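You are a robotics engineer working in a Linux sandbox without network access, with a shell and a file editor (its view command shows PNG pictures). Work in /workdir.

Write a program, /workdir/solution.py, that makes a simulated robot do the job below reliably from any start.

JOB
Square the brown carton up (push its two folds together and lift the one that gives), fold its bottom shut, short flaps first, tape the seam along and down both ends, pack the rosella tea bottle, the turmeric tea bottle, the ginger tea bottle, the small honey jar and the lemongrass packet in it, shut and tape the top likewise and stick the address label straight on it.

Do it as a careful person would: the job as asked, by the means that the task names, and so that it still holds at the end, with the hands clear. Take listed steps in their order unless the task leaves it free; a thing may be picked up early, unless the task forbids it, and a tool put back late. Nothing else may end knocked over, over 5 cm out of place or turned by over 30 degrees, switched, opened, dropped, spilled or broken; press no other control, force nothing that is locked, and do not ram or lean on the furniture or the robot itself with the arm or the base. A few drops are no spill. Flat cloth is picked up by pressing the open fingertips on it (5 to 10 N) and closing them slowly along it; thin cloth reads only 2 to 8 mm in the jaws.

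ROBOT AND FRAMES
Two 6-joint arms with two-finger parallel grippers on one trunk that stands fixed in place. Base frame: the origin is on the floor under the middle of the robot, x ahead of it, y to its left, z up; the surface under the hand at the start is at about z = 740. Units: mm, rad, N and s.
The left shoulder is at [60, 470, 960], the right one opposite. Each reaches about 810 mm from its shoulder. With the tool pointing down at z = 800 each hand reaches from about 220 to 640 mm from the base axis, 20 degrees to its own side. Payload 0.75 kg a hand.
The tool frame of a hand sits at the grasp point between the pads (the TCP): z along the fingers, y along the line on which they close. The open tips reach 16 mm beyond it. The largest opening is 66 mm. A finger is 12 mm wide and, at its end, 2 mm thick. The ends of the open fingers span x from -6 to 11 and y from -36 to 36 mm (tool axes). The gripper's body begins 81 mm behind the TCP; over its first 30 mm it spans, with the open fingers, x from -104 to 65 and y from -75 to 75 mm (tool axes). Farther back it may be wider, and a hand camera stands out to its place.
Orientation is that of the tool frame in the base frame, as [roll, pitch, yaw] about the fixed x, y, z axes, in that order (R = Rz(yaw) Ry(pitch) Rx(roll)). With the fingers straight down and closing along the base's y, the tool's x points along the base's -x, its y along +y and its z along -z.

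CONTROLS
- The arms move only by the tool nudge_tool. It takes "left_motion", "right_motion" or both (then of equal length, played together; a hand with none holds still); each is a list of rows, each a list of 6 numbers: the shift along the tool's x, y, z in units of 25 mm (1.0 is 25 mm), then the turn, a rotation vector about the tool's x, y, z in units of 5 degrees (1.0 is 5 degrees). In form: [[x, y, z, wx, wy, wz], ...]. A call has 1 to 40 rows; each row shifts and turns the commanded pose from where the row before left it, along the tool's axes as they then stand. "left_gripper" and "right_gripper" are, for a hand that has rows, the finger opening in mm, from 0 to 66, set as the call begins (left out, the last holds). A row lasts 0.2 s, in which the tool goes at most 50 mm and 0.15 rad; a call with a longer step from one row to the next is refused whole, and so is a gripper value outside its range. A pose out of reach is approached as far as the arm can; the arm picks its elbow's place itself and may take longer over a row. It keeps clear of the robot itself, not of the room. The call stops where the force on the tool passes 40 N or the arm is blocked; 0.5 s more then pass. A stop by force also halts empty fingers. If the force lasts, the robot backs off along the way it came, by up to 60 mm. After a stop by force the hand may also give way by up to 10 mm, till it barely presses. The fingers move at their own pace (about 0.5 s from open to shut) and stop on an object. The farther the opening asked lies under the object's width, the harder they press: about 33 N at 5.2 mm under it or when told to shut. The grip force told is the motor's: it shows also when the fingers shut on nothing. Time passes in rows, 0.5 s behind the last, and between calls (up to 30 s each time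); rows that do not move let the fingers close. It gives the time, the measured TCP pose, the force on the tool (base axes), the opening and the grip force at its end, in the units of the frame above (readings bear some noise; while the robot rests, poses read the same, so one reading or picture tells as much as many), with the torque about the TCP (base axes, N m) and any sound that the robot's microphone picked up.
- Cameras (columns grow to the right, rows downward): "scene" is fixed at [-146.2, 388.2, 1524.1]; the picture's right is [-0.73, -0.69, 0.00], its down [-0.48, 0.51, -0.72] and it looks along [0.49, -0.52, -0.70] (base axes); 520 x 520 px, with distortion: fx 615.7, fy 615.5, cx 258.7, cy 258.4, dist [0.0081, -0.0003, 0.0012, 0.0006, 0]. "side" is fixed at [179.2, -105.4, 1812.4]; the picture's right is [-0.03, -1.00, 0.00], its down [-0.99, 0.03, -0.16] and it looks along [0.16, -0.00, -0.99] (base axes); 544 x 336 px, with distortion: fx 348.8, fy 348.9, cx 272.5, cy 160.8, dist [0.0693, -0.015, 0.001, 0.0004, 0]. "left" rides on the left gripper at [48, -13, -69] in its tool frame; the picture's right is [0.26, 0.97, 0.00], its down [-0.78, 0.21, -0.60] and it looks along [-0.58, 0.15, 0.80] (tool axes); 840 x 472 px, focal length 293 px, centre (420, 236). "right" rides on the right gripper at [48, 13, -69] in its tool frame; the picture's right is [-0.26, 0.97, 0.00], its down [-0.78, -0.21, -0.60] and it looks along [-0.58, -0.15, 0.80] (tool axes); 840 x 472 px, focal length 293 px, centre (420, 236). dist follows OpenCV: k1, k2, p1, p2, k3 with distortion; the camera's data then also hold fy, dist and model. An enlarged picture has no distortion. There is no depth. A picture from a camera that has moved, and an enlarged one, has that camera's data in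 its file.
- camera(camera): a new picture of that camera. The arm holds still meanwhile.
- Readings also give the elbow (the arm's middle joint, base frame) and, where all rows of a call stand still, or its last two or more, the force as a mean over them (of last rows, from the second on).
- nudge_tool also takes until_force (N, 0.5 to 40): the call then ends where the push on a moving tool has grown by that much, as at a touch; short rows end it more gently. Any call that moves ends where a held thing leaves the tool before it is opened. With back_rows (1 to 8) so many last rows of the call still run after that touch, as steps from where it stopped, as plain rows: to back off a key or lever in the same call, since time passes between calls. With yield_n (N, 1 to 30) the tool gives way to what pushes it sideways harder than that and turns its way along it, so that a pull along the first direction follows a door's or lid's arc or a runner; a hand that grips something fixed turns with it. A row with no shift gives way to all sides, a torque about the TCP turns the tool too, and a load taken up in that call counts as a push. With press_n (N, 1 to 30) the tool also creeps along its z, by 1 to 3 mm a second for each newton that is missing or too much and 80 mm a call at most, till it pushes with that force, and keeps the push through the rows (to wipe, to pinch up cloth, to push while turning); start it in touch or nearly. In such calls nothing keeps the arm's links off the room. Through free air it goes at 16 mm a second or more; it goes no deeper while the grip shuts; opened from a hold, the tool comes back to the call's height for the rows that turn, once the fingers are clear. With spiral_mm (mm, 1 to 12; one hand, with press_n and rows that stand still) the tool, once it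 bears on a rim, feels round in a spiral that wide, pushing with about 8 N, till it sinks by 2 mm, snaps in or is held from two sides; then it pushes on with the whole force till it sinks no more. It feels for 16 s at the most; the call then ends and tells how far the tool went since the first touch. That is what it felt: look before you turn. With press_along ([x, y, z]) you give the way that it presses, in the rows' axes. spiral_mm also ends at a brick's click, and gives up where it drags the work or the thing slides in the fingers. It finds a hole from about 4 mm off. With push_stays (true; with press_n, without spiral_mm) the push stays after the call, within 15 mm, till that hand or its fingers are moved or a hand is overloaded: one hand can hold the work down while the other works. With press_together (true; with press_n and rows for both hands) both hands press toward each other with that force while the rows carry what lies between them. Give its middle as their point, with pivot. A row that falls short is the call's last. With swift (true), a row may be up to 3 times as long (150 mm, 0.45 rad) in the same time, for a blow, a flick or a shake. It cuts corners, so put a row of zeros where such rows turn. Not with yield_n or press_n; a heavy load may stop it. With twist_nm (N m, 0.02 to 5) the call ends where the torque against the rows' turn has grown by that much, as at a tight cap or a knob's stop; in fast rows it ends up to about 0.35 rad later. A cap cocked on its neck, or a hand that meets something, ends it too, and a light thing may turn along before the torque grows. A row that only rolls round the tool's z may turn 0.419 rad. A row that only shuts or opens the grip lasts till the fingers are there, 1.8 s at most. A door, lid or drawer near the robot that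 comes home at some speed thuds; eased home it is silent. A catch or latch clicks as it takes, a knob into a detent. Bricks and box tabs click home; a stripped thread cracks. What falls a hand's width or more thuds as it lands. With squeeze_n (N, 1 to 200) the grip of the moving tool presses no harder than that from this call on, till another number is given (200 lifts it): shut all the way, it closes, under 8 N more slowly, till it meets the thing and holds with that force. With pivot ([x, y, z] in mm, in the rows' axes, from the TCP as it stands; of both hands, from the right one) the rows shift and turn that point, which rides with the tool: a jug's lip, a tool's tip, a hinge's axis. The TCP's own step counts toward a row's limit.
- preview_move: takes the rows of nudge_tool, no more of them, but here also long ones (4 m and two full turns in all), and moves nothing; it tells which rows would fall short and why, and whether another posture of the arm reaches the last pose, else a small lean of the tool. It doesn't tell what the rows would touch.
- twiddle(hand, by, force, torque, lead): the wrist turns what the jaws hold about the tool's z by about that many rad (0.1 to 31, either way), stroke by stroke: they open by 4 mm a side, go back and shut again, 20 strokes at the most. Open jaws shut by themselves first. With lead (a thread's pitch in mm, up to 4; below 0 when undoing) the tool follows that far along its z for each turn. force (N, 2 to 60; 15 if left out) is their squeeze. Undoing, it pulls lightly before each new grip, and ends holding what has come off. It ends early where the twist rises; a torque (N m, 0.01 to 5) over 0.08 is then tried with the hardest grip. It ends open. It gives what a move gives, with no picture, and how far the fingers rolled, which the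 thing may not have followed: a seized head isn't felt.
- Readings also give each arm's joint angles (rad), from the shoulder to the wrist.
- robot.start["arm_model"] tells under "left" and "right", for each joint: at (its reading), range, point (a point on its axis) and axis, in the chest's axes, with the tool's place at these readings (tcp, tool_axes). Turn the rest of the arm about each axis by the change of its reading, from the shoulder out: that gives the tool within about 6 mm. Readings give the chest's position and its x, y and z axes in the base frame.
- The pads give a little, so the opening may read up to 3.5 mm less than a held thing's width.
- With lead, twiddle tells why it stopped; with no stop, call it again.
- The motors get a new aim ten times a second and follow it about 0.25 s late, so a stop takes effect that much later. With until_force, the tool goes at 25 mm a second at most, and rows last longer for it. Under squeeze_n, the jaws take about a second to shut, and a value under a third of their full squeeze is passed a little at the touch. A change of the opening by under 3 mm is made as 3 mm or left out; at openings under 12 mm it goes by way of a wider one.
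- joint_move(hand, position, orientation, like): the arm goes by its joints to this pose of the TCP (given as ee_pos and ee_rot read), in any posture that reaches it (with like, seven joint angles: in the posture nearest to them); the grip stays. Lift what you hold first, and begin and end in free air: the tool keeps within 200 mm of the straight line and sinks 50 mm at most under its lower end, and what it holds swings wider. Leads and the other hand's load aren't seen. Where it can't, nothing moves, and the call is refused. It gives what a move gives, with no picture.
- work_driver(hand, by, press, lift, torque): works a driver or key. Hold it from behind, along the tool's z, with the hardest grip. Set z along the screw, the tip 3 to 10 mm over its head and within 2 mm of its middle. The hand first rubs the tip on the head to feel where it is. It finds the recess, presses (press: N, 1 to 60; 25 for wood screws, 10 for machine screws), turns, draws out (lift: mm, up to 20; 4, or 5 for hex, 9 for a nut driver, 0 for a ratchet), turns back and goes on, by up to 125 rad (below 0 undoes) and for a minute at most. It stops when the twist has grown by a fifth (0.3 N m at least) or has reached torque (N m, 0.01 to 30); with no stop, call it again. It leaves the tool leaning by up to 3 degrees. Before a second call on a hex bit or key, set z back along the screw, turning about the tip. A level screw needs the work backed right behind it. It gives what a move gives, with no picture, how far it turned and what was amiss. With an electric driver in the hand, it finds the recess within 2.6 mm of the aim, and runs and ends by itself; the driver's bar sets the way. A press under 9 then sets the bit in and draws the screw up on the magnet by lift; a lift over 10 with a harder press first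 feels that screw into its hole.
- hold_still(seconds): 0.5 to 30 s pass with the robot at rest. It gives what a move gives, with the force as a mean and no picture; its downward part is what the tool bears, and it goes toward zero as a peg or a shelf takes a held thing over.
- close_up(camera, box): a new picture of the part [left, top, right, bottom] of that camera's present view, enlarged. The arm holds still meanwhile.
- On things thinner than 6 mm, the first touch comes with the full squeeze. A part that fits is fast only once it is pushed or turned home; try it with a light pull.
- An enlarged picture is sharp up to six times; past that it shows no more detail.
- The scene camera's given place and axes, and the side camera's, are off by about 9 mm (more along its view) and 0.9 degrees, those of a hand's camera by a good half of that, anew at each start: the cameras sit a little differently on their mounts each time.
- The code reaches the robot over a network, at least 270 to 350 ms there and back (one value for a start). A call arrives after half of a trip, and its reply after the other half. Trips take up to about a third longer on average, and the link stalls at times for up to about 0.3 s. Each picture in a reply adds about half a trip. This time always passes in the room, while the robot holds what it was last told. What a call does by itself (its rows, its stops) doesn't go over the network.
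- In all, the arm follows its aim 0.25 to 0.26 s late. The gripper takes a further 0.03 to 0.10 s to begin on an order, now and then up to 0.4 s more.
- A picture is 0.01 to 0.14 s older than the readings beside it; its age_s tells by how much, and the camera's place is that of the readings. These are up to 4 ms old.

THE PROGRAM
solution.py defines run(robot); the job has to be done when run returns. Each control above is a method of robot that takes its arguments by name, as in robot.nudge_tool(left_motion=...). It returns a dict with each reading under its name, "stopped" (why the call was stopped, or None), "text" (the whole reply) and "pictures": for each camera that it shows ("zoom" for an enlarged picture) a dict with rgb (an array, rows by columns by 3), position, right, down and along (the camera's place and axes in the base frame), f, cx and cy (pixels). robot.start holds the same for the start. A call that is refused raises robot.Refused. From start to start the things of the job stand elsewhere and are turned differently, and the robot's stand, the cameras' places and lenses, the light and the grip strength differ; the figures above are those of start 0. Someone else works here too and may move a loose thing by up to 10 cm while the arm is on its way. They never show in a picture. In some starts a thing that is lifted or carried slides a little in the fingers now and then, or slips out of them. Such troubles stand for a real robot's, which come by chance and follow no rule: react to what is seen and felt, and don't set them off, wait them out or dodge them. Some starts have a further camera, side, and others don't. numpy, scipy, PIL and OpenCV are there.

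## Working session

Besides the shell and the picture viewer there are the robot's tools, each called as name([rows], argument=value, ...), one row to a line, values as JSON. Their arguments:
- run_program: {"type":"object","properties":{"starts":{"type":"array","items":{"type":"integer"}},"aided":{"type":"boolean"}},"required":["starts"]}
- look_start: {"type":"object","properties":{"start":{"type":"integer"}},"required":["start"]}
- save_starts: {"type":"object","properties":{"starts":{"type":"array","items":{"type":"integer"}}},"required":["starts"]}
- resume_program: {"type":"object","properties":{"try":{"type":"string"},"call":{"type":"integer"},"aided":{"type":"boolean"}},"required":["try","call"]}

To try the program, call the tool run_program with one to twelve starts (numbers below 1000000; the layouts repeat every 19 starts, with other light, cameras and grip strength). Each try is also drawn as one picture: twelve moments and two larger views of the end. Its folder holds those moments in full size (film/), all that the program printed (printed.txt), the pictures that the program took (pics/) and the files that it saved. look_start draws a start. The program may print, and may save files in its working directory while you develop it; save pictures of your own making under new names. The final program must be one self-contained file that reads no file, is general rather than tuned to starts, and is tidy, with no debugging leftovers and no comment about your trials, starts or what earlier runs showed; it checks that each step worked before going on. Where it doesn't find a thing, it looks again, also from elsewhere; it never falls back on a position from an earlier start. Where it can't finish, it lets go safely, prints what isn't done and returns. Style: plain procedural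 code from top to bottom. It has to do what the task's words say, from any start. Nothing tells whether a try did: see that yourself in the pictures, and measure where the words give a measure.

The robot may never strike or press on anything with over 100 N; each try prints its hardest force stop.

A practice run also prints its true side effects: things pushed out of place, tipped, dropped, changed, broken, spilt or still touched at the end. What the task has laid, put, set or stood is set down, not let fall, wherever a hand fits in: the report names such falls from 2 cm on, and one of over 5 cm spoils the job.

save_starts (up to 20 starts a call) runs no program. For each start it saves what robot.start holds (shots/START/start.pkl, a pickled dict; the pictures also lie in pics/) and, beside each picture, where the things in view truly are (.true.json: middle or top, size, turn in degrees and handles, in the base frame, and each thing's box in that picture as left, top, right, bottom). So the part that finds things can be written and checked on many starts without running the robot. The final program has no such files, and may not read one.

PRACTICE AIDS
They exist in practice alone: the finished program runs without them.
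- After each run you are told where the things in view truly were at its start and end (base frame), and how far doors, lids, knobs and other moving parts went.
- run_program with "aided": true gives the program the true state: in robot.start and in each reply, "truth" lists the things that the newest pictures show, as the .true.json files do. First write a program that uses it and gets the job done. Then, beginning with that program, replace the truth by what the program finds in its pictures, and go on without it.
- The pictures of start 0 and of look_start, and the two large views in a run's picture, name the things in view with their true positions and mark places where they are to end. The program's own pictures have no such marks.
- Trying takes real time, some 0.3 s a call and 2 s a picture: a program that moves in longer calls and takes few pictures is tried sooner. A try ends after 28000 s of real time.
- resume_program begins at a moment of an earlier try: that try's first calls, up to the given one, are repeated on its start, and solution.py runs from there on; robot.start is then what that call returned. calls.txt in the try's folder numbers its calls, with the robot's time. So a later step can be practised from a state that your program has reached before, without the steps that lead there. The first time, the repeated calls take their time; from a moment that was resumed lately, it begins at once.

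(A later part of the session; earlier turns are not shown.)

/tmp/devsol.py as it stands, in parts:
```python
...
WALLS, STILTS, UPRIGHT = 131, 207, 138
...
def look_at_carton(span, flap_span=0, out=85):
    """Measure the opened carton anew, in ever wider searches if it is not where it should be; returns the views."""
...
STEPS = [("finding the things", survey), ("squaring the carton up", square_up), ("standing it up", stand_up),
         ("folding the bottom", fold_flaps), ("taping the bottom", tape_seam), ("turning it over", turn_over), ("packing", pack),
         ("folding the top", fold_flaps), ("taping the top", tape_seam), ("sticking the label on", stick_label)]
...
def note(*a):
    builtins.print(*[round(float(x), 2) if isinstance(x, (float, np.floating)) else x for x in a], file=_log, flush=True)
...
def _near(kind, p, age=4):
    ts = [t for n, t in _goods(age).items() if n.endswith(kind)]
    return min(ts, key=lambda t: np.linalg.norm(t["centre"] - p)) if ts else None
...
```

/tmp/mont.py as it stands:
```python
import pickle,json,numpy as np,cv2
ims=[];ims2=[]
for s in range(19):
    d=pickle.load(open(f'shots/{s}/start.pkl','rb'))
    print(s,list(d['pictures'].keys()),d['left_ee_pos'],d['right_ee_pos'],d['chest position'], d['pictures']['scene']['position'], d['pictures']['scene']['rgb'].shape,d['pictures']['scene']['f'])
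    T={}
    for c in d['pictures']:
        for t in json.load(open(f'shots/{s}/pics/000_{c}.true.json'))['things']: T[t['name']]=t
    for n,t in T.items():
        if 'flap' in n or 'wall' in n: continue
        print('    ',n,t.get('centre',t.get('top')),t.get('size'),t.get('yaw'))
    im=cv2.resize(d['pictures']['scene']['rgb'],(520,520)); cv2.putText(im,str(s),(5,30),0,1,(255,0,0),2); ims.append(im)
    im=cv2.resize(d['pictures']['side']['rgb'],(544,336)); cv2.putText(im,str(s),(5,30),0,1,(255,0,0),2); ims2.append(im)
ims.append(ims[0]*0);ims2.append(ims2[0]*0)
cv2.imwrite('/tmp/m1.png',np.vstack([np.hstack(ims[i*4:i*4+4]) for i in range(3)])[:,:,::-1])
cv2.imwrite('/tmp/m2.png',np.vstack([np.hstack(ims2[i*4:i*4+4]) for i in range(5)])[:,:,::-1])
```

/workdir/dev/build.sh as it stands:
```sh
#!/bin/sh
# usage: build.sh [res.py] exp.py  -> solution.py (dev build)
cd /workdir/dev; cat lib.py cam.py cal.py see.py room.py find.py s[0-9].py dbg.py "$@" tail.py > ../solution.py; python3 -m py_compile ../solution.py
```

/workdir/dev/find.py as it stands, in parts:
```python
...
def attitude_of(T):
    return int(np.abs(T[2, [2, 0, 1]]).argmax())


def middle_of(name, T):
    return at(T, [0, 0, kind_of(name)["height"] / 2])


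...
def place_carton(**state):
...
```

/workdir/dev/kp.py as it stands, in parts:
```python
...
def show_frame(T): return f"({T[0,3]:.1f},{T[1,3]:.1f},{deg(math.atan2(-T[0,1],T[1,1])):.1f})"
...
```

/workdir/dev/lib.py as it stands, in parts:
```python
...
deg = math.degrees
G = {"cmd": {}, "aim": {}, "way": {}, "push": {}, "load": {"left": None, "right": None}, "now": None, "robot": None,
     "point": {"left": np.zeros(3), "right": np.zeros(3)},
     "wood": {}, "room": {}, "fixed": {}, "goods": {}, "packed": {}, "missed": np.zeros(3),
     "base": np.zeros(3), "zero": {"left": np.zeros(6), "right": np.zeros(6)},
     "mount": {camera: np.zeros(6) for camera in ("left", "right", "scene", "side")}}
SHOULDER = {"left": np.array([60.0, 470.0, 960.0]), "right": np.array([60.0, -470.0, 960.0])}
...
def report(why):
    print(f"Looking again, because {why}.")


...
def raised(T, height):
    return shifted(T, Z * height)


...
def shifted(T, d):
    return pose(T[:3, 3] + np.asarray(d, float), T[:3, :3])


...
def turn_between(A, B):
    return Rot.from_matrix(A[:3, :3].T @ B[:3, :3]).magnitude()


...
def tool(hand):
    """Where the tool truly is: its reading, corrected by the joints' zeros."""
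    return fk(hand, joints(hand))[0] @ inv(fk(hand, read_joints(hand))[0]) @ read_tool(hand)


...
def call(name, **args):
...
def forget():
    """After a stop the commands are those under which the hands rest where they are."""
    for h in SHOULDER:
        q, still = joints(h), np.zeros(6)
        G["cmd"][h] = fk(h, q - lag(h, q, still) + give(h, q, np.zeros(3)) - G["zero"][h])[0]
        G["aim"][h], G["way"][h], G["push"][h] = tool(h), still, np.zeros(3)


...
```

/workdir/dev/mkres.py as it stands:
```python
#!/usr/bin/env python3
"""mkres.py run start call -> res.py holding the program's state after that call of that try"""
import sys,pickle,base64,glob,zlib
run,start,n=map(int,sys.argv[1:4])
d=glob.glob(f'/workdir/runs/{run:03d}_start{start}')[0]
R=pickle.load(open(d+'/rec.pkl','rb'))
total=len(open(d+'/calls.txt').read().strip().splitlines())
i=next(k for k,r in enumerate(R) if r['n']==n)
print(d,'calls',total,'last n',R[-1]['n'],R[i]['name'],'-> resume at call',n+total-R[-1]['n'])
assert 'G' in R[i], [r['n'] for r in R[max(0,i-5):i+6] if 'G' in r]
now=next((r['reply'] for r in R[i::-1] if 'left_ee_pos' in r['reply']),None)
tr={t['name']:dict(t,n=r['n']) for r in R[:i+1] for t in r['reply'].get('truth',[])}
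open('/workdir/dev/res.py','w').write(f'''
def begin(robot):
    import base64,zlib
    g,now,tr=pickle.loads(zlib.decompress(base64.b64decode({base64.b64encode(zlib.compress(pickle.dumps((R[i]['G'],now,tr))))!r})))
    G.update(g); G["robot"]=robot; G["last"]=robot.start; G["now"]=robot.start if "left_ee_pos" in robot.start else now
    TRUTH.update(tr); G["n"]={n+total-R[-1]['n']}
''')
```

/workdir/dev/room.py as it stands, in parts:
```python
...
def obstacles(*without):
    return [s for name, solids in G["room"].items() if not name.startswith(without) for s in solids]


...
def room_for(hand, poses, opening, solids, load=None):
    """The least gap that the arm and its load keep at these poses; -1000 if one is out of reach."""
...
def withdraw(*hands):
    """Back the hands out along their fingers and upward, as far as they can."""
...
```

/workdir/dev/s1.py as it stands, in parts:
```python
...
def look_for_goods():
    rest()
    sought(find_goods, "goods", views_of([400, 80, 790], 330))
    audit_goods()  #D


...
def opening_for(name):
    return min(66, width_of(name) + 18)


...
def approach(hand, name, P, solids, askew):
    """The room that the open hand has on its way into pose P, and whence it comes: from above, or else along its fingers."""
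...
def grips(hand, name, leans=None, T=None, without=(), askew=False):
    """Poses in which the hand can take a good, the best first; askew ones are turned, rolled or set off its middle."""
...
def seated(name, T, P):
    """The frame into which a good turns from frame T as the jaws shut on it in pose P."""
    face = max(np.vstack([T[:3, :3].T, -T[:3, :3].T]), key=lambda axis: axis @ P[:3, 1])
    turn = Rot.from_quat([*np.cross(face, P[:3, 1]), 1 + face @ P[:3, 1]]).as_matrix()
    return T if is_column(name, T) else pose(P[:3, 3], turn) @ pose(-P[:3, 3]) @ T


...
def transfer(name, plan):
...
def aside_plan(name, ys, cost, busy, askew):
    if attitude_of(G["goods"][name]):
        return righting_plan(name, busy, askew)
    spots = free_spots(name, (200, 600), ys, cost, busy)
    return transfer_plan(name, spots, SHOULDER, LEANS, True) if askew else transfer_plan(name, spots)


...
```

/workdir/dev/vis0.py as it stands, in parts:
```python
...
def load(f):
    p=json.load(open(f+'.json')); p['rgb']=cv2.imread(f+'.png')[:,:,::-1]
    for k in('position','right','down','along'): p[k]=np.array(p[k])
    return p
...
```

View /tmp/a.png

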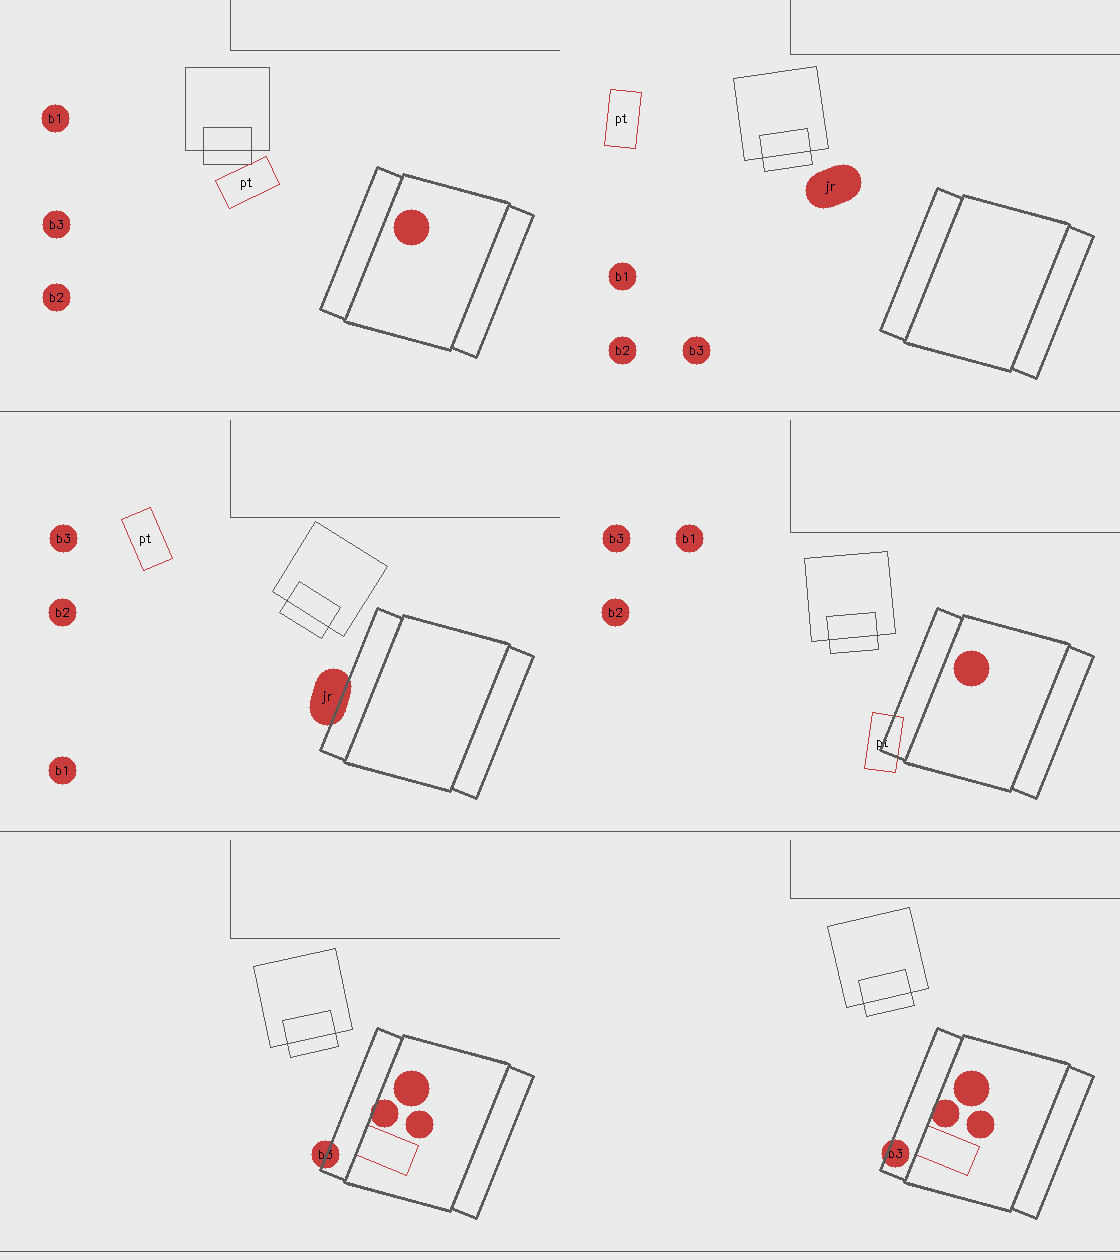

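```bash
cd /workdir/dev; cat > /tmp/m6.py <<'E'
exec(open('/workdir/dev/kp.py').read())
for a in sys.argv[1:]:
    G.update(pickle.load(open(f'/tmp/mc_{a}.pkl','rb')))
    for n,T in G['goods'].items():
        if attitude_of(T) or not grips('left',n):
            t=time.time(); p=aside_plan(n,(190,390),lambda p:-0.1*np.linalg.norm(p-T[:3,3]),(),True)
            print(a,n,p and (p[0],round(deg(math.acos(-p[1][2,2]))),p[1][2,0].round(1),len(p[2]),show_frame(p[3]),approach(p[0],n,p[1],obstacles(n),True)),round(time.time()-t))
E
python3 /tmp/m6.py 6_1_2 6_3_4 6_4_5 6_9_5 6_17_2 6_18_0 6_2_2 6_3_0 6_1_4 6_12_3; cat /tmp/r1.txt
```

```text
6_1_2 packet ('left', 55, np.float64(-0.8), 15, '(410.0,250.0,-154.2)', (5.318648392907665, array([-0.59,  0.57,  0.57]))) 1
6_3_4 jar ('left', 56, np.float64(-0.8), 15, '(440.0,-17.0,90.0)', (6.506613854579179, array([-0.65,  0.51,  0.56]))) 2
6_4_5 jar ('left', 56, np.float64(-0.8), 13, '(348.0,120.0,-0.0)', (5.365200831462467, array([-0.6 ,  0.57,  0.56]))) 2
6_9_5 packet None 2
6_17_2 bottle 3 ('left', 55, np.float64(-0.8), 15, '(590.0,370.0,44.3)', (19.90555285463097, array([0.25, 0.78, 0.57]))) 1
6_18_0 bottle 3 ('left', 40, np.float64(-0.6), 15, '(590.0,370.0,60.7)', (7.740968821281456, array([0.2 , 0.61, 0.77]))) 1
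6_2_2 packet ('left', 56, np.float64(-0.8), 15, '(275.0,235.0,18.2)', (11.334879935191706, array([-0.41,  0.72,  0.56]))) 1
6_3_0 jar None 3
6_1_4 packet None 2
6_12_3 bottle 1 None 2
```

```bash
cd /workdir/dev; echo 'G["until"]=0' > e60.py; ./build.sh e60.py
```

```text
(no output)
```

run_program(starts=[113,115], aided=true)

```text
start 113: the program ran to its end; ended at 200 s after 83 calls; force stops 0; side effects: none; picture: runs/104_start113/film.png
truly, at the start (base frame, mm): brown carton middle [477.0, -272.0, 742.0], turned -73.0 degrees; rosella tea bottle middle [288.0, -73.0, 795.0], turned 166.0 degrees; brown carton inside top [420.0, -289.0, 818.0], turned -73.0 degrees; turmeric tea bottle middle [270.0, 60.0, 795.0], turned -88.0 degrees; ginger tea bottle middle [342.0, 184.0, 795.0], turned 179.0 degrees; small honey jar middle [399.0, -2.0, 772.0], turned -82.0 degrees; lemongrass packet middle [426.0, 113.0, 770.0], turned -149.0 degrees; address label middle [567.0, -10.0, 815.0], turned -77.0 degrees; brown carton back bottom flap middle [421.0, -445.0, 751.0], turned to 0.0 degrees (shut 90.0, open 0.0); brown carton front bottom flap middle [377.0, -302.0, 742.0], turned to 0.0 degrees (shut 90.0, open 0.0); brown carton back wall middle [520.0, -415.0, 751.0], turned to 178.0 degrees (shut 90.0, open 0.0); brown carton left bottom flap middle [371.0, -267.0, 748.0], turned to 0.0 degrees (shut 90.0, open 0.0); brown carton left wall middle [467.0, -238.0, 748.0], turned to 2.0 degrees (shut 90.0, open 0.0); brown carton back top flap middle [620.0, -385.0, 751.0], turned to 0.0 degrees (shut 90.0, open 0.0); brown carton front top flap middle [576.0, -241.0, 742.0], turned to 0.0 degrees (shut 90.0, open 0.0); brown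 carton left top flap middle [562.0, -209.0, 748.0], turned to 0.0 degrees (shut 90.0, open 0.0)
truly, at the end (base frame, mm): brown carton middle [477.0, -272.0, 742.0], turned -73.0 degrees; rosella tea bottle middle [288.0, -73.0, 795.0], turned 166.0 degrees; brown carton inside top [420.0, -289.0, 818.0], turned -73.0 degrees; turmeric tea bottle middle [270.0, 60.0, 795.0], turned -88.0 degrees; ginger tea bottle middle [342.0, 184.0, 795.0], turned 179.0 degrees; small honey jar middle [399.0, -2.0, 772.0], turned -82.0 degrees; lemongrass packet middle [426.0, 113.0, 770.0], turned -149.0 degrees; address label middle [567.0, -10.0, 815.0], turned -77.0 degrees; brown carton back bottom flap middle [421.0, -445.0, 751.0], turned to 0.0 degrees (shut 90.0, open 0.0); brown carton front bottom flap middle [377.0, -302.0, 742.0], turned to 0.0 degrees (shut 90.0, open 0.0); brown carton back wall middle [520.0, -415.0, 751.0], turned to 178.0 degrees (shut 90.0, open 0.0); blue tape gun middle [442.0, -622.0, 769.0], turned 7.0 degrees; brown carton left bottom flap middle [371.0, -267.0, 748.0], turned to 0.0 degrees (shut 90.0, open 0.0); brown carton left wall middle [467.0, -238.0, 748.0], turned to 2.0 degrees (shut 90.0, open 0.0); brown carton back top flap middle [620.0, -385.0, 751.0], turned to 0.0 degrees (shut 90.0, open 0.0)
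truly, parts that move: brown carton back bottom flap turns from 90 (shut) to 0 (open) degrees: 0 at the start, 0 to 0 on the way, 0 at the end; brown carton front bottom flap turns from 90 (shut) to 0 (open) degrees: 0 at the start, 0 to 0 on the way, 0 at the end; brown carton back wall turns from 90 (shut) to 0 (open) degrees: 178 at the start, 178 to 178 on the way, 178 at the end; brown carton left bottom flap turns from 90 (shut) to 0 (open) degrees: 0 at the start, 0 to 0 on the way, 0 at the end; brown carton left wall turns from 90 (shut) to 0 (open) degrees: 2 at the start, 2 to 2 on the way, 2 at the end; brown carton back top flap turns from 90 (shut) to 0 (open) degrees: 0 at the start, 0 to 0 on the way, 0 at the end; brown carton front top flap turns from 90 (shut) to 0 (open) degrees: 0 at the start, 0 to 0 on the way, 0 at the end; brown carton left top flap turns from 90 (shut) to 0 (open) degrees: 0 at the start, 0 to 0 on the way, 0 at the end
The carton is packed, taped and labelled.

start 115: the program ran to its end; ended at 199 s after 82 calls; force stops 0; side effects: none; picture: runs/104_start115/film.png
truly, at the start (base frame, mm): brown carton middle [514.0, -147.0, 742.0], turned -90.0 degrees; rosella tea bottle middle [373.0, 212.0, 795.0], turned 42.0 degrees; brown carton inside top [454.0, -147.0, 818.0], turned -90.0 degrees; turmeric tea bottle middle [348.0, 60.0, 795.0], turned -10.0 degrees; ginger tea bottle middle [414.0, 282.0, 795.0], turned 37.0 degrees; small honey jar middle [532.0, 16.0, 772.0], turned 161.0 degrees; lemongrass packet middle [429.0, 115.0, 770.0], turned 114.0 degrees; address label middle [578.0, 125.0, 815.0], turned -90.0 degrees; brown carton left bottom flap middle [414.0, -112.0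, 748.0], turned to 0.0 degrees (shut 90.0, open 0.0); brown carton front bottom flap middle [410.0, -147.0, 742.0], turned to 0.0 degrees (shut 90.0, open 0.0); brown carton back bottom flap middle [411.0, -297.0, 751.0], turned to 0.0 degrees (shut 90.0, open 0.0); brown carton left wall middle [514.0, -111.0, 748.0], turned to 2.0 degrees (shut 90.0, open 0.0); brown carton right bottom flap middle [416.0, -332.0, 744.0], turned to -0.0 degrees (shut 90.0, open 0.0); brown carton back wall middle [515.0, -296.0, 751.0], turned to 178.0 degrees (shut 90.0, open 0.0); brown carton right wall middle [516.0, -332.0, 744.0], turned to 2.0 degrees (shut 90.0, open 0.0); brown carton left top flap middle [614.0, -111.0, 748.0], turned to 0.0 degrees (shut 90.0, open 0.0)
truly, at the end (base frame, mm): brown carton middle [514.0, -147.0, 742.0], turned -90.0 degrees; rosella tea bottle middle [373.0, 212.0, 795.0], turned 42.0 degrees; brown carton inside top [454.0, -147.0, 818.0], turned -90.0 degrees; turmeric tea bottle middle [348.0, 60.0, 795.0], turned -10.0 degrees; ginger tea bottle middle [414.0, 282.0, 795.0], turned 37.0 degrees; small honey jar middle [532.0, 16.0, 772.0], turned 161.0 degrees; lemongrass packet middle [429.0, 115.0, 770.0], turned 114.0 degrees; address label middle [578.0, 125.0, 815.0], turned -90.0 degrees; blue tape gun middle [472.0, -521.0, 769.0], turned 10.0 degrees; brown carton right bottom flap middle [416.0, -332.0, 744.0], turned to -0.0 degrees (shut 90.0, open 0.0); brown carton back bottom flap middle [411.0, -297.0, 751.0], turned to 0.0 degrees (shut 90.0, open 0.0); brown carton right wall middle [516.0, -332.0, 744.0], turned to 2.0 degrees (shut 90.0, open 0.0); brown carton back wall middle [515.0, -296.0, 751.0], turned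 to 178.0 degrees (shut 90.0, open 0.0); brown carton right top flap middle [615.0, -331.0, 744.0], turned to -0.0 degrees (shut 90.0, open 0.0); brown carton back top flap middle [619.0, -296.0, 751.0], turned to 0.0 degrees (shut 90.0, open 0.0); brown carton front bottom flap middle [410.0, -147.0, 742.0], turned to 0.0 degrees (shut 90.0, open 0.0)
truly, parts that move: brown carton left bottom flap turns from 90 (shut) to 0 (open) degrees: 0 at the start, 0 to 0 on the way, 0 at the end; brown carton front bottom flap turns from 90 (shut) to 0 (open) degrees: 0 at the start, 0 to 0 on the way, 0 at the end; brown carton back bottom flap turns from 90 (shut) to 0 (open) degrees: 0 at the start, 0 to 0 on the way, 0 at the end; brown carton left wall turns from 90 (shut) to 0 (open) degrees: 2 at the start, 2 to 2 on the way, 2 at the end; brown carton right bottom flap turns from 90 (shut) to 0 (open) degrees: -0 at the start, -0 to -0 on the way, -0 at the end; brown carton back wall turns from 90 (shut) to 0 (open) degrees: 178 at the start, 178 to 178 on the way, 178 at the end; brown carton right wall turns from 90 (shut) to 0 (open) degrees: 2 at the start, 2 to 2 on the way, 2 at the end; brown carton left top flap turns from 90 (shut) to 0 (open) degrees: 0 at the start, 0 to 0 on the way, 0 at the end
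The carton is packed, taped and labelled.
```

```bash
cd /workdir/dev; sed -n '712,728p' ../runs/103_start113/calls.txt | tr '\n' ';'; echo; sed -n '600,614p' ../runs/103_start115/calls.txt | tr '\n' ';'; echo; ./mkres.py 104 115 82; cp res.py res115.py; ./mkres.py 104 113 83; cp res.py res113.py; cat > e61.py <<'E'
_begin = begin
def begin(robot):
    _begin(robot); call("hold_still", seconds=0.5); forget()
    G["step"], G["until"] = 6, 6
    del G["room"]["flat"]
    place_carton(B=raised(G["work"], UPRIGHT), shear=2, flaps=[-33, -33, 0, 0], depth=UPRIGHT)
    look_at_carton(25, 25)
E
./build.sh res113.py e61.py; cat /tmp/r1.txt
```

```text
712 1372.2 s nudge_tool;713 1377.8 s nudge_tool;714 1378.2 s close_up;715 1378.6 s close_up;716 1379.1 s camera;717 1380.5 s nudge_tool;718 1381.6 s nudge_tool;719 1382.8 s nudge_tool;720 1384.8 s nudge_tool;721 1386.3 s nudge_tool;722 1387.5 s nudge_tool;723 1388.8 s nudge_tool;724 1390.0 s nudge_tool;725 1391.6 s nudge_tool;726 1393.4 s nudge_tool;727 1395.1 s nudge_tool;728 1396.8 s nudge_tool;
600 1185.8 s nudge_tool;601 1186.2 s camera;602 1187.7 s nudge_tool;603 1189.5 s nudge_tool;604 1193.9 s nudge_tool;605 1196.7 s nudge_tool;606 1202.4 s nudge_tool;607 1202.8 s close_up;608 1203.3 s close_up;609 1203.8 s camera;610 1205.3 s nudge_tool;611 1206.5 s nudge_tool;612 1207.6 s nudge_tool;613 1209.0 s nudge_tool;614 1210.5 s nudge_tool;
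/workdir/runs/104_start115 calls 82 last n 82 camera -> resume at call 82
/workdir/runs/104_start113 calls 83 last n 83 camera -> resume at call 83
```

```bash
cd /workdir/dev; cat > pc.py <<'E'
#!/usr/bin/env python3
"""pc.py run start picnumbers.. -> call numbers"""
import sys,glob,os
d=glob.glob(f'/workdir/runs/{int(sys.argv[1]):03d}_start{sys.argv[2]}')[0]
ns=[l.split()[:2] for l in open(d+'/calls.txt') if 'camera' in l or 'close_up' in l]
fs=sorted(int(os.path.basename(f).split('_')[0]) for f in glob.glob(d+'/pics/*.png'))
m=dict(zip(fs[::-1],ns[::-1])); print([(p,m.get(int(p))) for p in sys.argv[3:]])
E
chmod +x pc.py; ./pc.py 103 113 714 724; ./pc.py 103 115 609 685; ./mont.py -r 103 -s 113 -c 3 -w 420 pics/705_zoom pics/714_right pics/727_zoom
```

```text
[('714', ['659', '1285.5']), ('724', ['669', '1298.4'])]
[('609', ['556', '1109.8']), ('685', ['630', '1233.0'])]
['/workdir/runs/103_start113'] 3
```

View /tmp/a.png

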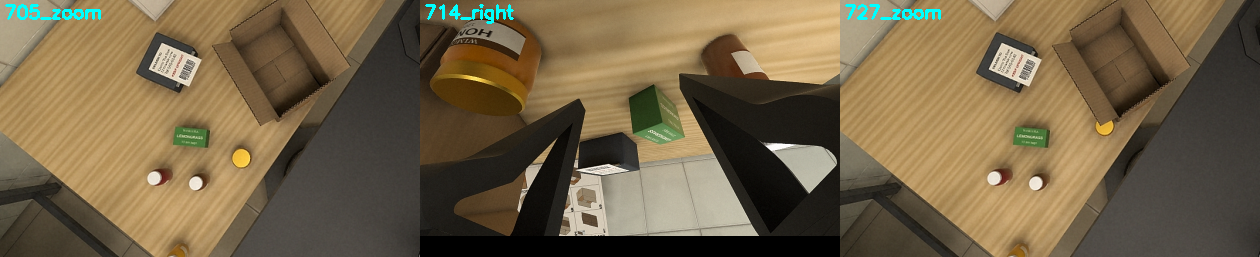

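resume_program(try="103_start113", call=669, aided=true)

```text
start 113: the program ran to its end; ended at 2005 s after 425 calls; force stops 1, the hardest at 40 N; side effects: none; picture: runs/105_start113/film.png
truly, at the start (base frame, mm): brown carton middle [477.0, -272.0, 742.0], turned -73.0 degrees; rosella tea bottle middle [288.0, -73.0, 795.0], turned 166.0 degrees; brown carton inside top [420.0, -289.0, 818.0], turned -73.0 degrees; turmeric tea bottle middle [270.0, 60.0, 795.0], turned -88.0 degrees; ginger tea bottle middle [342.0, 184.0, 795.0], turned 179.0 degrees; small honey jar middle [399.0, -2.0, 772.0], turned -82.0 degrees; lemongrass packet middle [426.0, 113.0, 770.0], turned -149.0 degrees; address label middle [567.0, -10.0, 815.0], turned -77.0 degrees; brown carton back bottom flap middle [421.0, -445.0, 751.0], turned to 0.0 degrees (shut 90.0, open 0.0); brown carton front bottom flap middle [377.0, -302.0, 742.0], turned to 0.0 degrees (shut 90.0, open 0.0); brown carton back wall middle [520.0, -415.0, 751.0], turned to 178.0 degrees (shut 90.0, open 0.0); brown carton left bottom flap middle [371.0, -267.0, 748.0], turned to 0.0 degrees (shut 90.0, open 0.0); brown carton left wall middle [467.0, -238.0, 748.0], turned to 2.0 degrees (shut 90.0, open 0.0); brown carton back top flap middle [620.0, -385.0, 751.0], turned to 0.0 degrees (shut 90.0, open 0.0); brown carton front top flap middle [576.0, -241.0, 742.0], turned to 0.0 degrees (shut 90.0, open 0.0); brown carton left top flap middle [562.0, -209.0, 748.0], turned to 0.0 degrees (shut 90.0, open 0.0)
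truly, at the end (base frame, mm): brown carton middle [323.0, -237.0, 807.0], turned 157.0 degrees; rosella tea bottle middle [335.0, -164.0, 799.0], turned -116.0 degrees; brown carton inside top [352.0, -166.0, 748.0], turned 157.0 degrees; turmeric tea bottle middle [342.0, -216.0, 799.0], turned 109.0 degrees; ginger tea bottle middle [355.0, -113.0, 799.0], turned -162.0 degrees; small honey jar middle [386.0, -154.0, 779.0], turned 81.0 degrees; lemongrass packet middle [302.0, -119.0, 777.0], turned -113.0 degrees; address label middle [567.0, -10.0, 815.0], turned -77.0 degrees; brown carton left top flap middle [453.0, -208.0, 907.0], turned to 0.0 degrees (shut 90.0, open 0.0); brown carton front top flap middle [315.0, -256.0, 905.0], turned to -33.0 degrees (shut 90.0, open 0.0); brown carton back top flap middle [385.0, -71.0, 903.0], turned to -37.5 degrees (shut 90.0, open 0.0); brown carton left wall middle [453.0, -208.0, 807.0], turned to 87.5 degrees (shut 90.0, open 0.0); brown carton right top flap middle [246.0, -121.0, 907.0], turned to 0.0 degrees (shut 90.0, open 0.0); brown carton back wall middle [376.0, -92.0, 807.0], turned to 92.5 degrees (shut 90.0, open 0.0); brown carton left bottom flap middle [417.0, -195.0, 746.0], turned to 89.9 degrees (shut 90.0, open 0.0); brown carton right wall middle [246.0, -121.0, 807.0], turned to 87.5 degrees (shut 90.0, open 0.0)
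truly, parts that move: brown carton back bottom flap turns from 90 (shut) to 0 (open) degrees: 0 at the start, -10.4 to 90.4 on the way, 90.2 at the end; brown carton front bottom flap turns from 90 (shut) to 0 (open) degrees: 0 at the start, -2.6 to 90.4 on the way, 90.2 at the end; brown carton back wall turns from 90 (shut) to 0 (open) degrees: 178 at the start, 45.1 to 178 on the way, 92.5 at the end; brown carton left bottom flap turns from 90 (shut) to 0 (open) degrees: 0 at the start, 0 to 161.9 on the way, 89.9 at the end; brown carton left wall turns from 90 (shut) to 0 (open) degrees: 2 at the start, 2 to 134.9 on the way, 87.5 at the end; brown carton back top flap turns from 90 (shut) to 0 (open) degrees: 0 at the start, -76 to 2.4 on the way, -37.5 at the end; brown carton front top flap turns from 90 (shut) to 0 (open) degrees: 0 at the start, -68.4 to 4.1 on the way, -33 at the end; brown carton left top flap turns from 90 (shut) to 0 (open) degrees: 0 at the start, 0 to 0 on the way, 0 at the end
The carton is packed, taped and labelled.
```

```bash
cd /workdir/dev; grep -v "^berth\|^inside\|^     true\|^carton\|held" ../runs/105_start113/log.txt | cut -c1-140 | head -70; cat /tmp/r1.txt
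```

```text
== 6 packing 92 1310
ASKEW
transfer left jar 0 (291,-14,-0) -> 0 (500,340,90) lift 9 lean 40
last look jar 0.86 [-0.7 -3.3] 0.0
took jar #105 t=1339 |l [291 -17 797] e=[ 1  0 -1] F=[-2  3  2] g=46.0
set 1 #120 t=1368 |l [501 341 798] e=[1 0 3] F=[-4  2  7] g=45.6
spots 40 25
transfer left jar 0 (501,343,-0) -> 0 (290,80,45) lift 135 lean 0
last look jar 0.85 [-0.3 -0.8] 0.0
took jar #138 t=1398 |l [501 343 798] e=[-1  0  0] F=[-2  1  6] g=48.8
set -1 #152 t=1422 |l [290  82 797] e=[0 1 1] F=[ 1 -2 10] g=48.4
   GOODS OFF small [290.  83. 772.] tilt 0 off 3
pack jar (289,84,8)
last look jar 0.82 [-0.6 -1.4] 0.0
took jar #172 t=1456 |r [290  80 794] e=[-1 -3 -4] F=[-2 -7  3] g=48.0
set 0 #186 t=1483 |r [ 393 -152  802] e=[-1  0  2] F=[-2 -2  7] g=48.0
spots 14 16
transfer left packet 0 (426,118,31) -> 0 (365,80,41) lift 30 lean 0
last look packet 0.79 [-2.1 -0.3] 0.0
took packet #211 t=1525 |l [424 120 791] e=[ 0  2 -3] F=[0 0 4] g=44.1
set -0 #221 t=1538 |l [366  82 791] e=[1 0 1] F=[1 0 7] g=44.1
pack packet (366,83,40)
last look packet 0.83 [-1.   0.4] 0.0
took packet #243 t=1574 |r [366  81 790] e=[-1 -2 -4] F=[-1 -3  4] g=44.1
set 1 #257 t=1600 |r [ 317 -122  800] e=[-2  1  2] F=[-1 -2  9] g=44.1
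spots 40 25
transfer left bottle 1 0 (339,188,-0) -> 0 (320,80,-0) lift 30 lean 0
last look bottle 0.8 [ 0.4 -0.3] 0.0
took bottle 1 #281 t=1639 |l [339 188 846] e=[-1  1 -1] F=[-1  1  1] g=29.2
set -0 #292 t=1653 |l [321  81 846] e=[0 1 1] F=[ 1 -1  9] g=29.2
pack bottle 1 (321,81,50)
last look bottle 0.78 [-0.8  0.2] 0.0
took bottle 1 #314 t=1688 |r [320  79 843] e=[ 0 -2 -4] F=[-1 -3  6] g=30.4
set 2 #328 t=1712 |r [ 358 -110  849] e=[0 1 3] F=[-1 -2  8] g=29.2
spots 35 45
transfer left bottle 2 0 (425,237,-0) -> 0 (335,65,90) lift 30 lean 0
last look bottle 0.82 [-0.4  0.1] 0.0
took bottle 2 #353 t=1752 |l [423 237 847] e=[-1  0  0] F=[-1  1  4] g=28.5
set -0 #363 t=1768 |l [334  65 847] e=[0 1 1] F=[ 2 -1  9] g=28.5
   GOODS OFF rosella [335.  68. 795.] tilt 0 off 3
pack bottle 2 (335,67,48)
last look bottle 0.78 [-0.7  0.5] 0.0
took bottle 2 #385 t=1803 |r [333  67 844] e=[-1 -2 -3] F=[0 2 2] g=29.2
trouble #386 t=1805 |r [334  69 889] e=[0 0 0] F=[4 6 1] g=0.0
   GOODS OFF rosella [336.  72. 795.] tilt 0 off 4
pack bottle 2 (336,71,48)
last look bottle 0.78 [-0.9 -0.1] 0.0
took bottle 2 #411 t=1842 |r [334  69 842] e=[-1 -2 -5] F=[-1 -1  6] g=31.2
set 1 #425 t=1869 |r [ 337 -163  847] e=[ 1 -1  2] F=[-1 -1  8] g=29.2
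spots 40 25
transfer left bottle 3 0 (276,354,-0) -> 0 (320,80,-0) lift 30 lean 0
last look bottle 0.83 [-0.9 -1.2] 0.0
took bottle 3 #450 t=1908 |l [275 353 847] e=[1 0 0] F=[ 2 -2  4] g=28.5
set 2 #461 t=1924 |l [323  79 849] e=[1 0 4] F=[-2  2 14] g=28.5
   GOODS OFF turmeric [324.  80. 796.] tilt 0 off 4
pack bottle 3 (324,81,49)
last look bottle 0.78 [-0.9  0.1] 0.0
took bottle 3 #481 t=1957 |r [322  80 845] e=[-1 -1 -2] F=[-3 -8  3] g=29.2
set -0 #495 t=1984 |r [ 349 -210  848] e=[1 0 1] F=[1 1 5] g=29.2
END 508 2003 MB 256
ok 112 fail 2 crash 0
16 4 FAIL the left hand cannot reach [228.  34. 889.] takes 3 askew 1 cpu 6 SLIP l bottle 2 att1 (305,31) | MOVE bottle 2 att1 (213,56) | SLIP l bottle 2 att1 (218,44)
18 4 FAIL the left hand cannot reach [275. 110. 900.] takes 2 askew 0 cpu 3 SLIP l bottle 2 att1 (249,130) | MOVE bottle 2 att1 (223,26)
```

```bash
cd /workdir/dev; ./build.sh res115.py e61.py; (./mcs 6 0-8 > /tmp/r6.txt; cp /tmp/mc.txt /tmp/mc6.txt) > /dev/null 2>&1 &
```

```text
(no output)
```

resume_program(try="103_start115", call=556, aided=true)

```text
start 115: the program ran to its end; ended at 2007 s after 528 calls; force stops 0; side effects: none; picture: runs/106_start115/film.png
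truly, at the start (base frame, mm): brown carton middle [514.0, -147.0, 742.0], turned -90.0 degrees; rosella tea bottle middle [373.0, 212.0, 795.0], turned 42.0 degrees; brown carton inside top [454.0, -147.0, 818.0], turned -90.0 degrees; turmeric tea bottle middle [348.0, 60.0, 795.0], turned -10.0 degrees; ginger tea bottle middle [414.0, 282.0, 795.0], turned 37.0 degrees; small honey jar middle [532.0, 16.0, 772.0], turned 161.0 degrees; lemongrass packet middle [429.0, 115.0, 770.0], turned 114.0 degrees; address label middle [578.0, 125.0, 815.0], turned -90.0 degrees; brown carton left bottom flap middle [414.0, -112.0, 748.0], turned to 0.0 degrees (shut 90.0, open 0.0); brown carton front bottom flap middle [410.0, -147.0, 742.0], turned to 0.0 degrees (shut 90.0, open 0.0); brown carton back bottom flap middle [411.0, -297.0, 751.0], turned to 0.0 degrees (shut 90.0, open 0.0); brown carton left wall middle [514.0, -111.0, 748.0], turned to 2.0 degrees (shut 90.0, open 0.0); brown carton right bottom flap middle [416.0, -332.0, 744.0], turned to -0.0 degrees (shut 90.0, open 0.0); brown carton back wall middle [515.0, -296.0, 751.0], turned to 178.0 degrees (shut 90.0, open 0.0); brown carton right wall middle [516.0, -332.0, 744.0], turned to 2.0 degrees (shut 90.0, open 0.0); brown carton left top flap middle [614.0, -111.0, 748.0], turned to 0.0 degrees (shut 90.0, open 0.0)
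truly, at the end (base frame, mm): brown carton middle [342.0, -231.0, 807.0], turned 158.0 degrees; rosella tea bottle middle [371.0, -106.0, 799.0], turned 61.0 degrees; brown carton inside top [371.0, -160.0, 748.0], turned 158.0 degrees; turmeric tea bottle middle [356.0, -203.0, 799.0], turned -177.0 degrees; ginger tea bottle middle [352.0, -153.0, 799.0], turned 117.0 degrees; small honey jar middle [403.0, -145.0, 779.0], turned 173.0 degrees; lemongrass packet middle [319.0, -109.0, 777.0], turned 68.0 degrees; address label middle [578.0, 125.0, 815.0], turned -90.0 degrees; brown carton left top flap middle [471.0, -201.0, 907.0], turned to 0.0 degrees (shut 90.0, open 0.0); brown carton front top flap middle [334.0, -251.0, 905.0], turned to -33.1 degrees (shut 90.0, open 0.0); brown carton back top flap middle [402.0, -66.0, 904.0], turned to -36.1 degrees (shut 90.0, open 0.0); brown carton right top flap middle [264.0, -117.0, 907.0], turned to -0.0 degrees (shut 90.0, open 0.0); brown carton left wall middle [471.0, -201.0, 807.0], turned to 87.4 degrees (shut 90.0, open 0.0); brown carton back wall middle [394.0, -87.0, 807.0], turned to 92.6 degrees (shut 90.0, open 0.0); brown carton left bottom flap middle [435.0, -188.0, 746.0], turned to 89.9 degrees (shut 90.0, open 0.0); brown carton right wall middle [264.0, -117.0, 807.0], turned to 87.4 degrees (shut 90.0, open 0.0)
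truly, parts that move: brown carton left bottom flap turns from 90 (shut) to 0 (open) degrees: 0 at the start, 0 to 163.5 on the way, 89.9 at the end; brown carton front bottom flap turns from 90 (shut) to 0 (open) degrees: 0 at the start, 0 to 90.4 on the way, 90.2 at the end; brown carton back bottom flap turns from 90 (shut) to 0 (open) degrees: 0 at the start, -9.8 to 90.5 on the way, 90.2 at the end; brown carton left wall turns from 90 (shut) to 0 (open) degrees: 2 at the start, 2 to 135 on the way, 87.4 at the end; brown carton right bottom flap turns from 90 (shut) to 0 (open) degrees: -0 at the start, -0 to 167.6 on the way, 89.9 at the end; brown carton back wall turns from 90 (shut) to 0 (open) degrees: 178 at the start, 45 to 178 on the way, 92.6 at the end; brown carton right wall turns from 90 (shut) to 0 (open) degrees: 2 at the start, 2 to 135 on the way, 87.4 at the end; brown carton left top flap turns from 90 (shut) to 0 (open) degrees: 0 at the start, 0 to 0 on the way, 0 at the end
The carton is packed, taped and labelled.
```

```bash
cd /workdir/dev; grep -v "^berth\|^inside\|^     true\|^carton\|held\|^spots" ../runs/106_start115/log.txt | cut -c1-120 | head -24;  grep "TROUB\|trouble\|END\|FAIL" ../runs/106_start115/log.txt | cut -c1-120
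```

```text
== 6 packing 91 1121
   missing ['jar'] 4
   missing ['jar'] 5
   jar 1 0.91 0.57
   GOODS OFF small [369.  46. 765.] tilt 90 off 32
transfer left jar 1 (348,70,-46) -> 1 (544,287,60) lift 135 lean 20
last look jar 0.63 [-0.7 -0.9] 1.4
took jar #118 t=1174 |l [369  47 766] e=[-1  1 -1] F=[-2  2  6] g=47.8
set 1 #129 t=1197 |l [558 315 767] e=[-2  1  2] F=[-12   4  10] g=47.8
   GOODS OFF small [562. 312. 765.] tilt 90 off 30
   missing ['jar'] 4
   missing ['jar'] 5
   jar 1 0.89 0.57
   GOODS OFF small [562. 312. 765.] tilt 90 off 32
transfer left jar 1 (546,285,59) -> 0 (545,285,-90) lift 30 lean 35
last look jar 0.69 [ 0.5 -0. ] 0.5
took jar #159 t=1251 |l [566 311 768] e=[3 0 1] F=[6 1 3] g=48.5
set -0 #166 t=1267 |l [543 288 773] e=[-2  1  1] F=[-10   1   7] g=48.5
transfer left jar 0 (544,284,-0) -> 0 (320,95,-0) lift 90 lean 0
last look jar 0.79 [1.1 0. ] 0.0
took jar #183 t=1297 |l [544 284 798] e=[-1  0  0] F=[-1  0  3] g=48.5
set -1 #195 t=1318 |l [319  96 798] e=[0 1 1] F=[0 2 9] g=48.5
pack jar (319,96,5)
last look jar 0.79 [0.1 0. ] 0.0
trouble #256 t=1426 |l [428 112 852] e=[0 0 0] F=[ 3 -3  0] g=25.1
TROUBLE a move was stopped (stopped in row 7 (left hand): the held thing left the tool; the commanded pose is now the me
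TROUBLE the packet is not where it was
trouble #556 t=1918 |r [335  78 908] e=[0 0 0] F=[-1 -2 -1] g=4.2
TROUBLE a move was stopped (stopped in row 7 (right hand): the held thing left the tool; the commanded pose is now the m
END 610 2005 MB 256
```

```bash
cd /workdir/dev; cat /tmp/r6.txt; cat > e62.py <<'E'
def trial(name, lean, least, axial):
    global grips, approach
    _grips, _approach = grips, approach
    def grips(hand, n, leans=None, T=None, without=(), askew=False):
        if not askew: return _grips(hand, n, leans, T, without)
        T = G["goods"][n]; found = _grips(hand, n, (lean,), None, without, True)
        return [P for P in found if least[0] <= deg(turn_between(seated(n, T, P), T)) <= least[0] + 3 and np.linalg.norm((P[:3, 3] - middle_of(n, T))[:2]) >= least[1]]
    def approach(hand, n, P, solids, askew):
        if askew and axial: return room_for(hand, [shifted(P, -P[:3, 2] * d) for d in (0, 20, 45, 80)], opening_for(n), solids), -P[:3, 2]
        return _approach(hand, n, P, solids, askew)
    note("-----", name, lean, least)
    try:
        start = G["goods"][name][:3, 3]
        plan = aside_plan(name, (60, 390), lambda p: 0.08 * abs(np.linalg.norm(p - start) - 60), (), True)
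        transfer(name, plan) if plan else note("no plan")
    except Trouble as why:
        report(why); withdraw(*[hand for hand in SHOULDER if tool(hand)[2, 3] < 960])
    grips, approach = _grips, _approach
    want = G["goods"][name]; look_for_goods()
    t = _near(name.split()[0], middle_of(name, want), 12); note("   ends", t["centre"] - middle_of(name, want), "tilt", t.get("tilt"))
def pack():
    look_for_goods()
    trial("packet", 55, (22, 15), True); trial("jar", 55, (22, 15), True); trial("packet", 0, (22, 0), False); trial("jar", 0, (22, 0), False)
    trial("bottle 1", 55, (0, 0), True); trial("bottle 2", 70, (0, 0), True); trial("bottle 3", -40, (0, 0), False)
STEPS[6] = ("packing", pack)
E
./build.sh res115.py e61.py e62.py
```

```text
ok 148 fail 4 crash 0
1 4 FAIL  be stood aside takes 10 askew 0 cpu 39 SLIP l packet att1 (474,57) B(235,-1) | MOVE packet att1 (518,-23) B(177,-72) | SLIP l bottle 3 att1 (456,222) B(381,77) | no way is free for the packet
9 5 FAIL  all be packed takes 11 askew 0 cpu 44 SLIP r packet att0 (353,65) B(208,87) | SLIP l packet att1 (381,118) B(268,80) | MOVE packet att0 (299,-13) B(116,107) | no way is free for the packet
12 2 FAIL  be stood aside takes 11 askew 0 cpu 40 MOVE jar att0 (504,317) B(498,41) | SLIP l bottle 1 att1 (574,-52) B(182,-163) | SLIP l bottle 3 att1 (263,130) B(235,194) | no way is free for the bottle
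12 3 FAIL  be stood aside takes 8 askew 0 cpu 46 MOVE jar att0 (397,222) B(370,104) | SLIP l bottle 1 att1 (587,13) B(247,-150) | no way is free for the bottle
```

resume_program(try="103_start115", call=556, aided=true)

```text
start 115: the program ran to its end; ended at 1519 s after 226 calls; force stops 0; side effects: order honey was dropped, not set down; small honey jar was let fall 9 cm into its place; picture: runs/107_start115/film.png
truly, at the start (base frame, mm): brown carton middle [514.0, -147.0, 742.0], turned -90.0 degrees; rosella tea bottle middle [373.0, 212.0, 795.0], turned 42.0 degrees; brown carton inside top [454.0, -147.0, 818.0], turned -90.0 degrees; turmeric tea bottle middle [348.0, 60.0, 795.0], turned -10.0 degrees; ginger tea bottle middle [414.0, 282.0, 795.0], turned 37.0 degrees; small honey jar middle [532.0, 16.0, 772.0], turned 161.0 degrees; lemongrass packet middle [429.0, 115.0, 770.0], turned 114.0 degrees; address label middle [578.0, 125.0, 815.0], turned -90.0 degrees; brown carton left bottom flap middle [414.0, -112.0, 748.0], turned to 0.0 degrees (shut 90.0, open 0.0); brown carton front bottom flap middle [410.0, -147.0, 742.0], turned to 0.0 degrees (shut 90.0, open 0.0); brown carton back bottom flap middle [411.0, -297.0, 751.0], turned to 0.0 degrees (shut 90.0, open 0.0); brown carton left wall middle [514.0, -111.0, 748.0], turned to 2.0 degrees (shut 90.0, open 0.0); brown carton right bottom flap middle [416.0, -332.0, 744.0], turned to -0.0 degrees (shut 90.0, open 0.0); brown carton back wall middle [515.0, -296.0, 751.0], turned to 178.0 degrees (shut 90.0, open 0.0); brown carton right wall middle [516.0, -332.0, 744.0], turned to 2.0 degrees (shut 90.0, open 0.0); brown carton left top flap middle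 [614.0, -111.0, 748.0], turned to 0.0 degrees (shut 90.0, open 0.0)
truly, at the end (base frame, mm): brown carton middle [342.0, -231.0, 807.0], turned 158.0 degrees; rosella tea bottle middle [374.0, 213.0, 795.0], turned 37.0 degrees; brown carton inside top [371.0, -160.0, 748.0], turned 158.0 degrees; turmeric tea bottle middle [381.0, 378.0, 795.0], turned -10.0 degrees; ginger tea bottle middle [408.0, 278.0, 795.0], turned 28.0 degrees; small honey jar middle [377.0, 56.0, 765.0], turned -141.0 degrees; lemongrass packet middle [528.0, 290.0, 770.0], turned 112.0 degrees; address label middle [578.0, 125.0, 815.0], turned -90.0 degrees; brown carton front top flap middle [334.0, -251.0, 905.0], turned to -33.1 degrees (shut 90.0, open 0.0); brown carton left top flap middle [471.0, -201.0, 907.0], turned to 0.0 degrees (shut 90.0, open 0.0); blue tape gun middle [464.0, -521.0, 769.0], turned 11.0 degrees; brown carton left wall middle [471.0, -201.0, 807.0], turned to 87.4 degrees (shut 90.0, open 0.0); brown carton right top flap middle [264.0, -117.0, 907.0], turned to -0.0 degrees (shut 90.0, open 0.0); brown carton back top flap middle [402.0, -66.0, 904.0], turned to -36.1 degrees (shut 90.0, open 0.0); brown carton front bottom flap middle [356.0, -196.0, 742.0], turned to 90.2 degrees (shut 90.0, open 0.0); brown carton left bottom flap middle [435.0, -188.0, 746.0], turned to 90.5 degrees (shut 90.0, open 0.0)
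truly, parts that move: brown carton left bottom flap turns from 90 (shut) to 0 (open) degrees: 0 at the start, 0 to 90.5 on the way, 90.5 at the end; brown carton front bottom flap turns from 90 (shut) to 0 (open) degrees: 0 at the start, 0 to 90.2 on the way, 90.2 at the end; brown carton back bottom flap turns from 90 (shut) to 0 (open) degrees: 0 at the start, 0 to 90.4 on the way, 90.4 at the end; brown carton left wall turns from 90 (shut) to 0 (open) degrees: 2 at the start, 2 to 87.4 on the way, 87.4 at the end; brown carton right bottom flap turns from 90 (shut) to 0 (open) degrees: -0 at the start, -0 to 92.5 on the way, 92.5 at the end; brown carton back wall turns from 90 (shut) to 0 (open) degrees: 178 at the start, 92.6 to 178 on the way, 92.6 at the end; brown carton right wall turns from 90 (shut) to 0 (open) degrees: 2 at the start, 2 to 87.4 on the way, 87.4 at the end; brown carton left top flap turns from 90 (shut) to 0 (open) degrees: 0 at the start, 0 to 0 on the way, 0 at the end
The carton is packed, taped and labelled.
```

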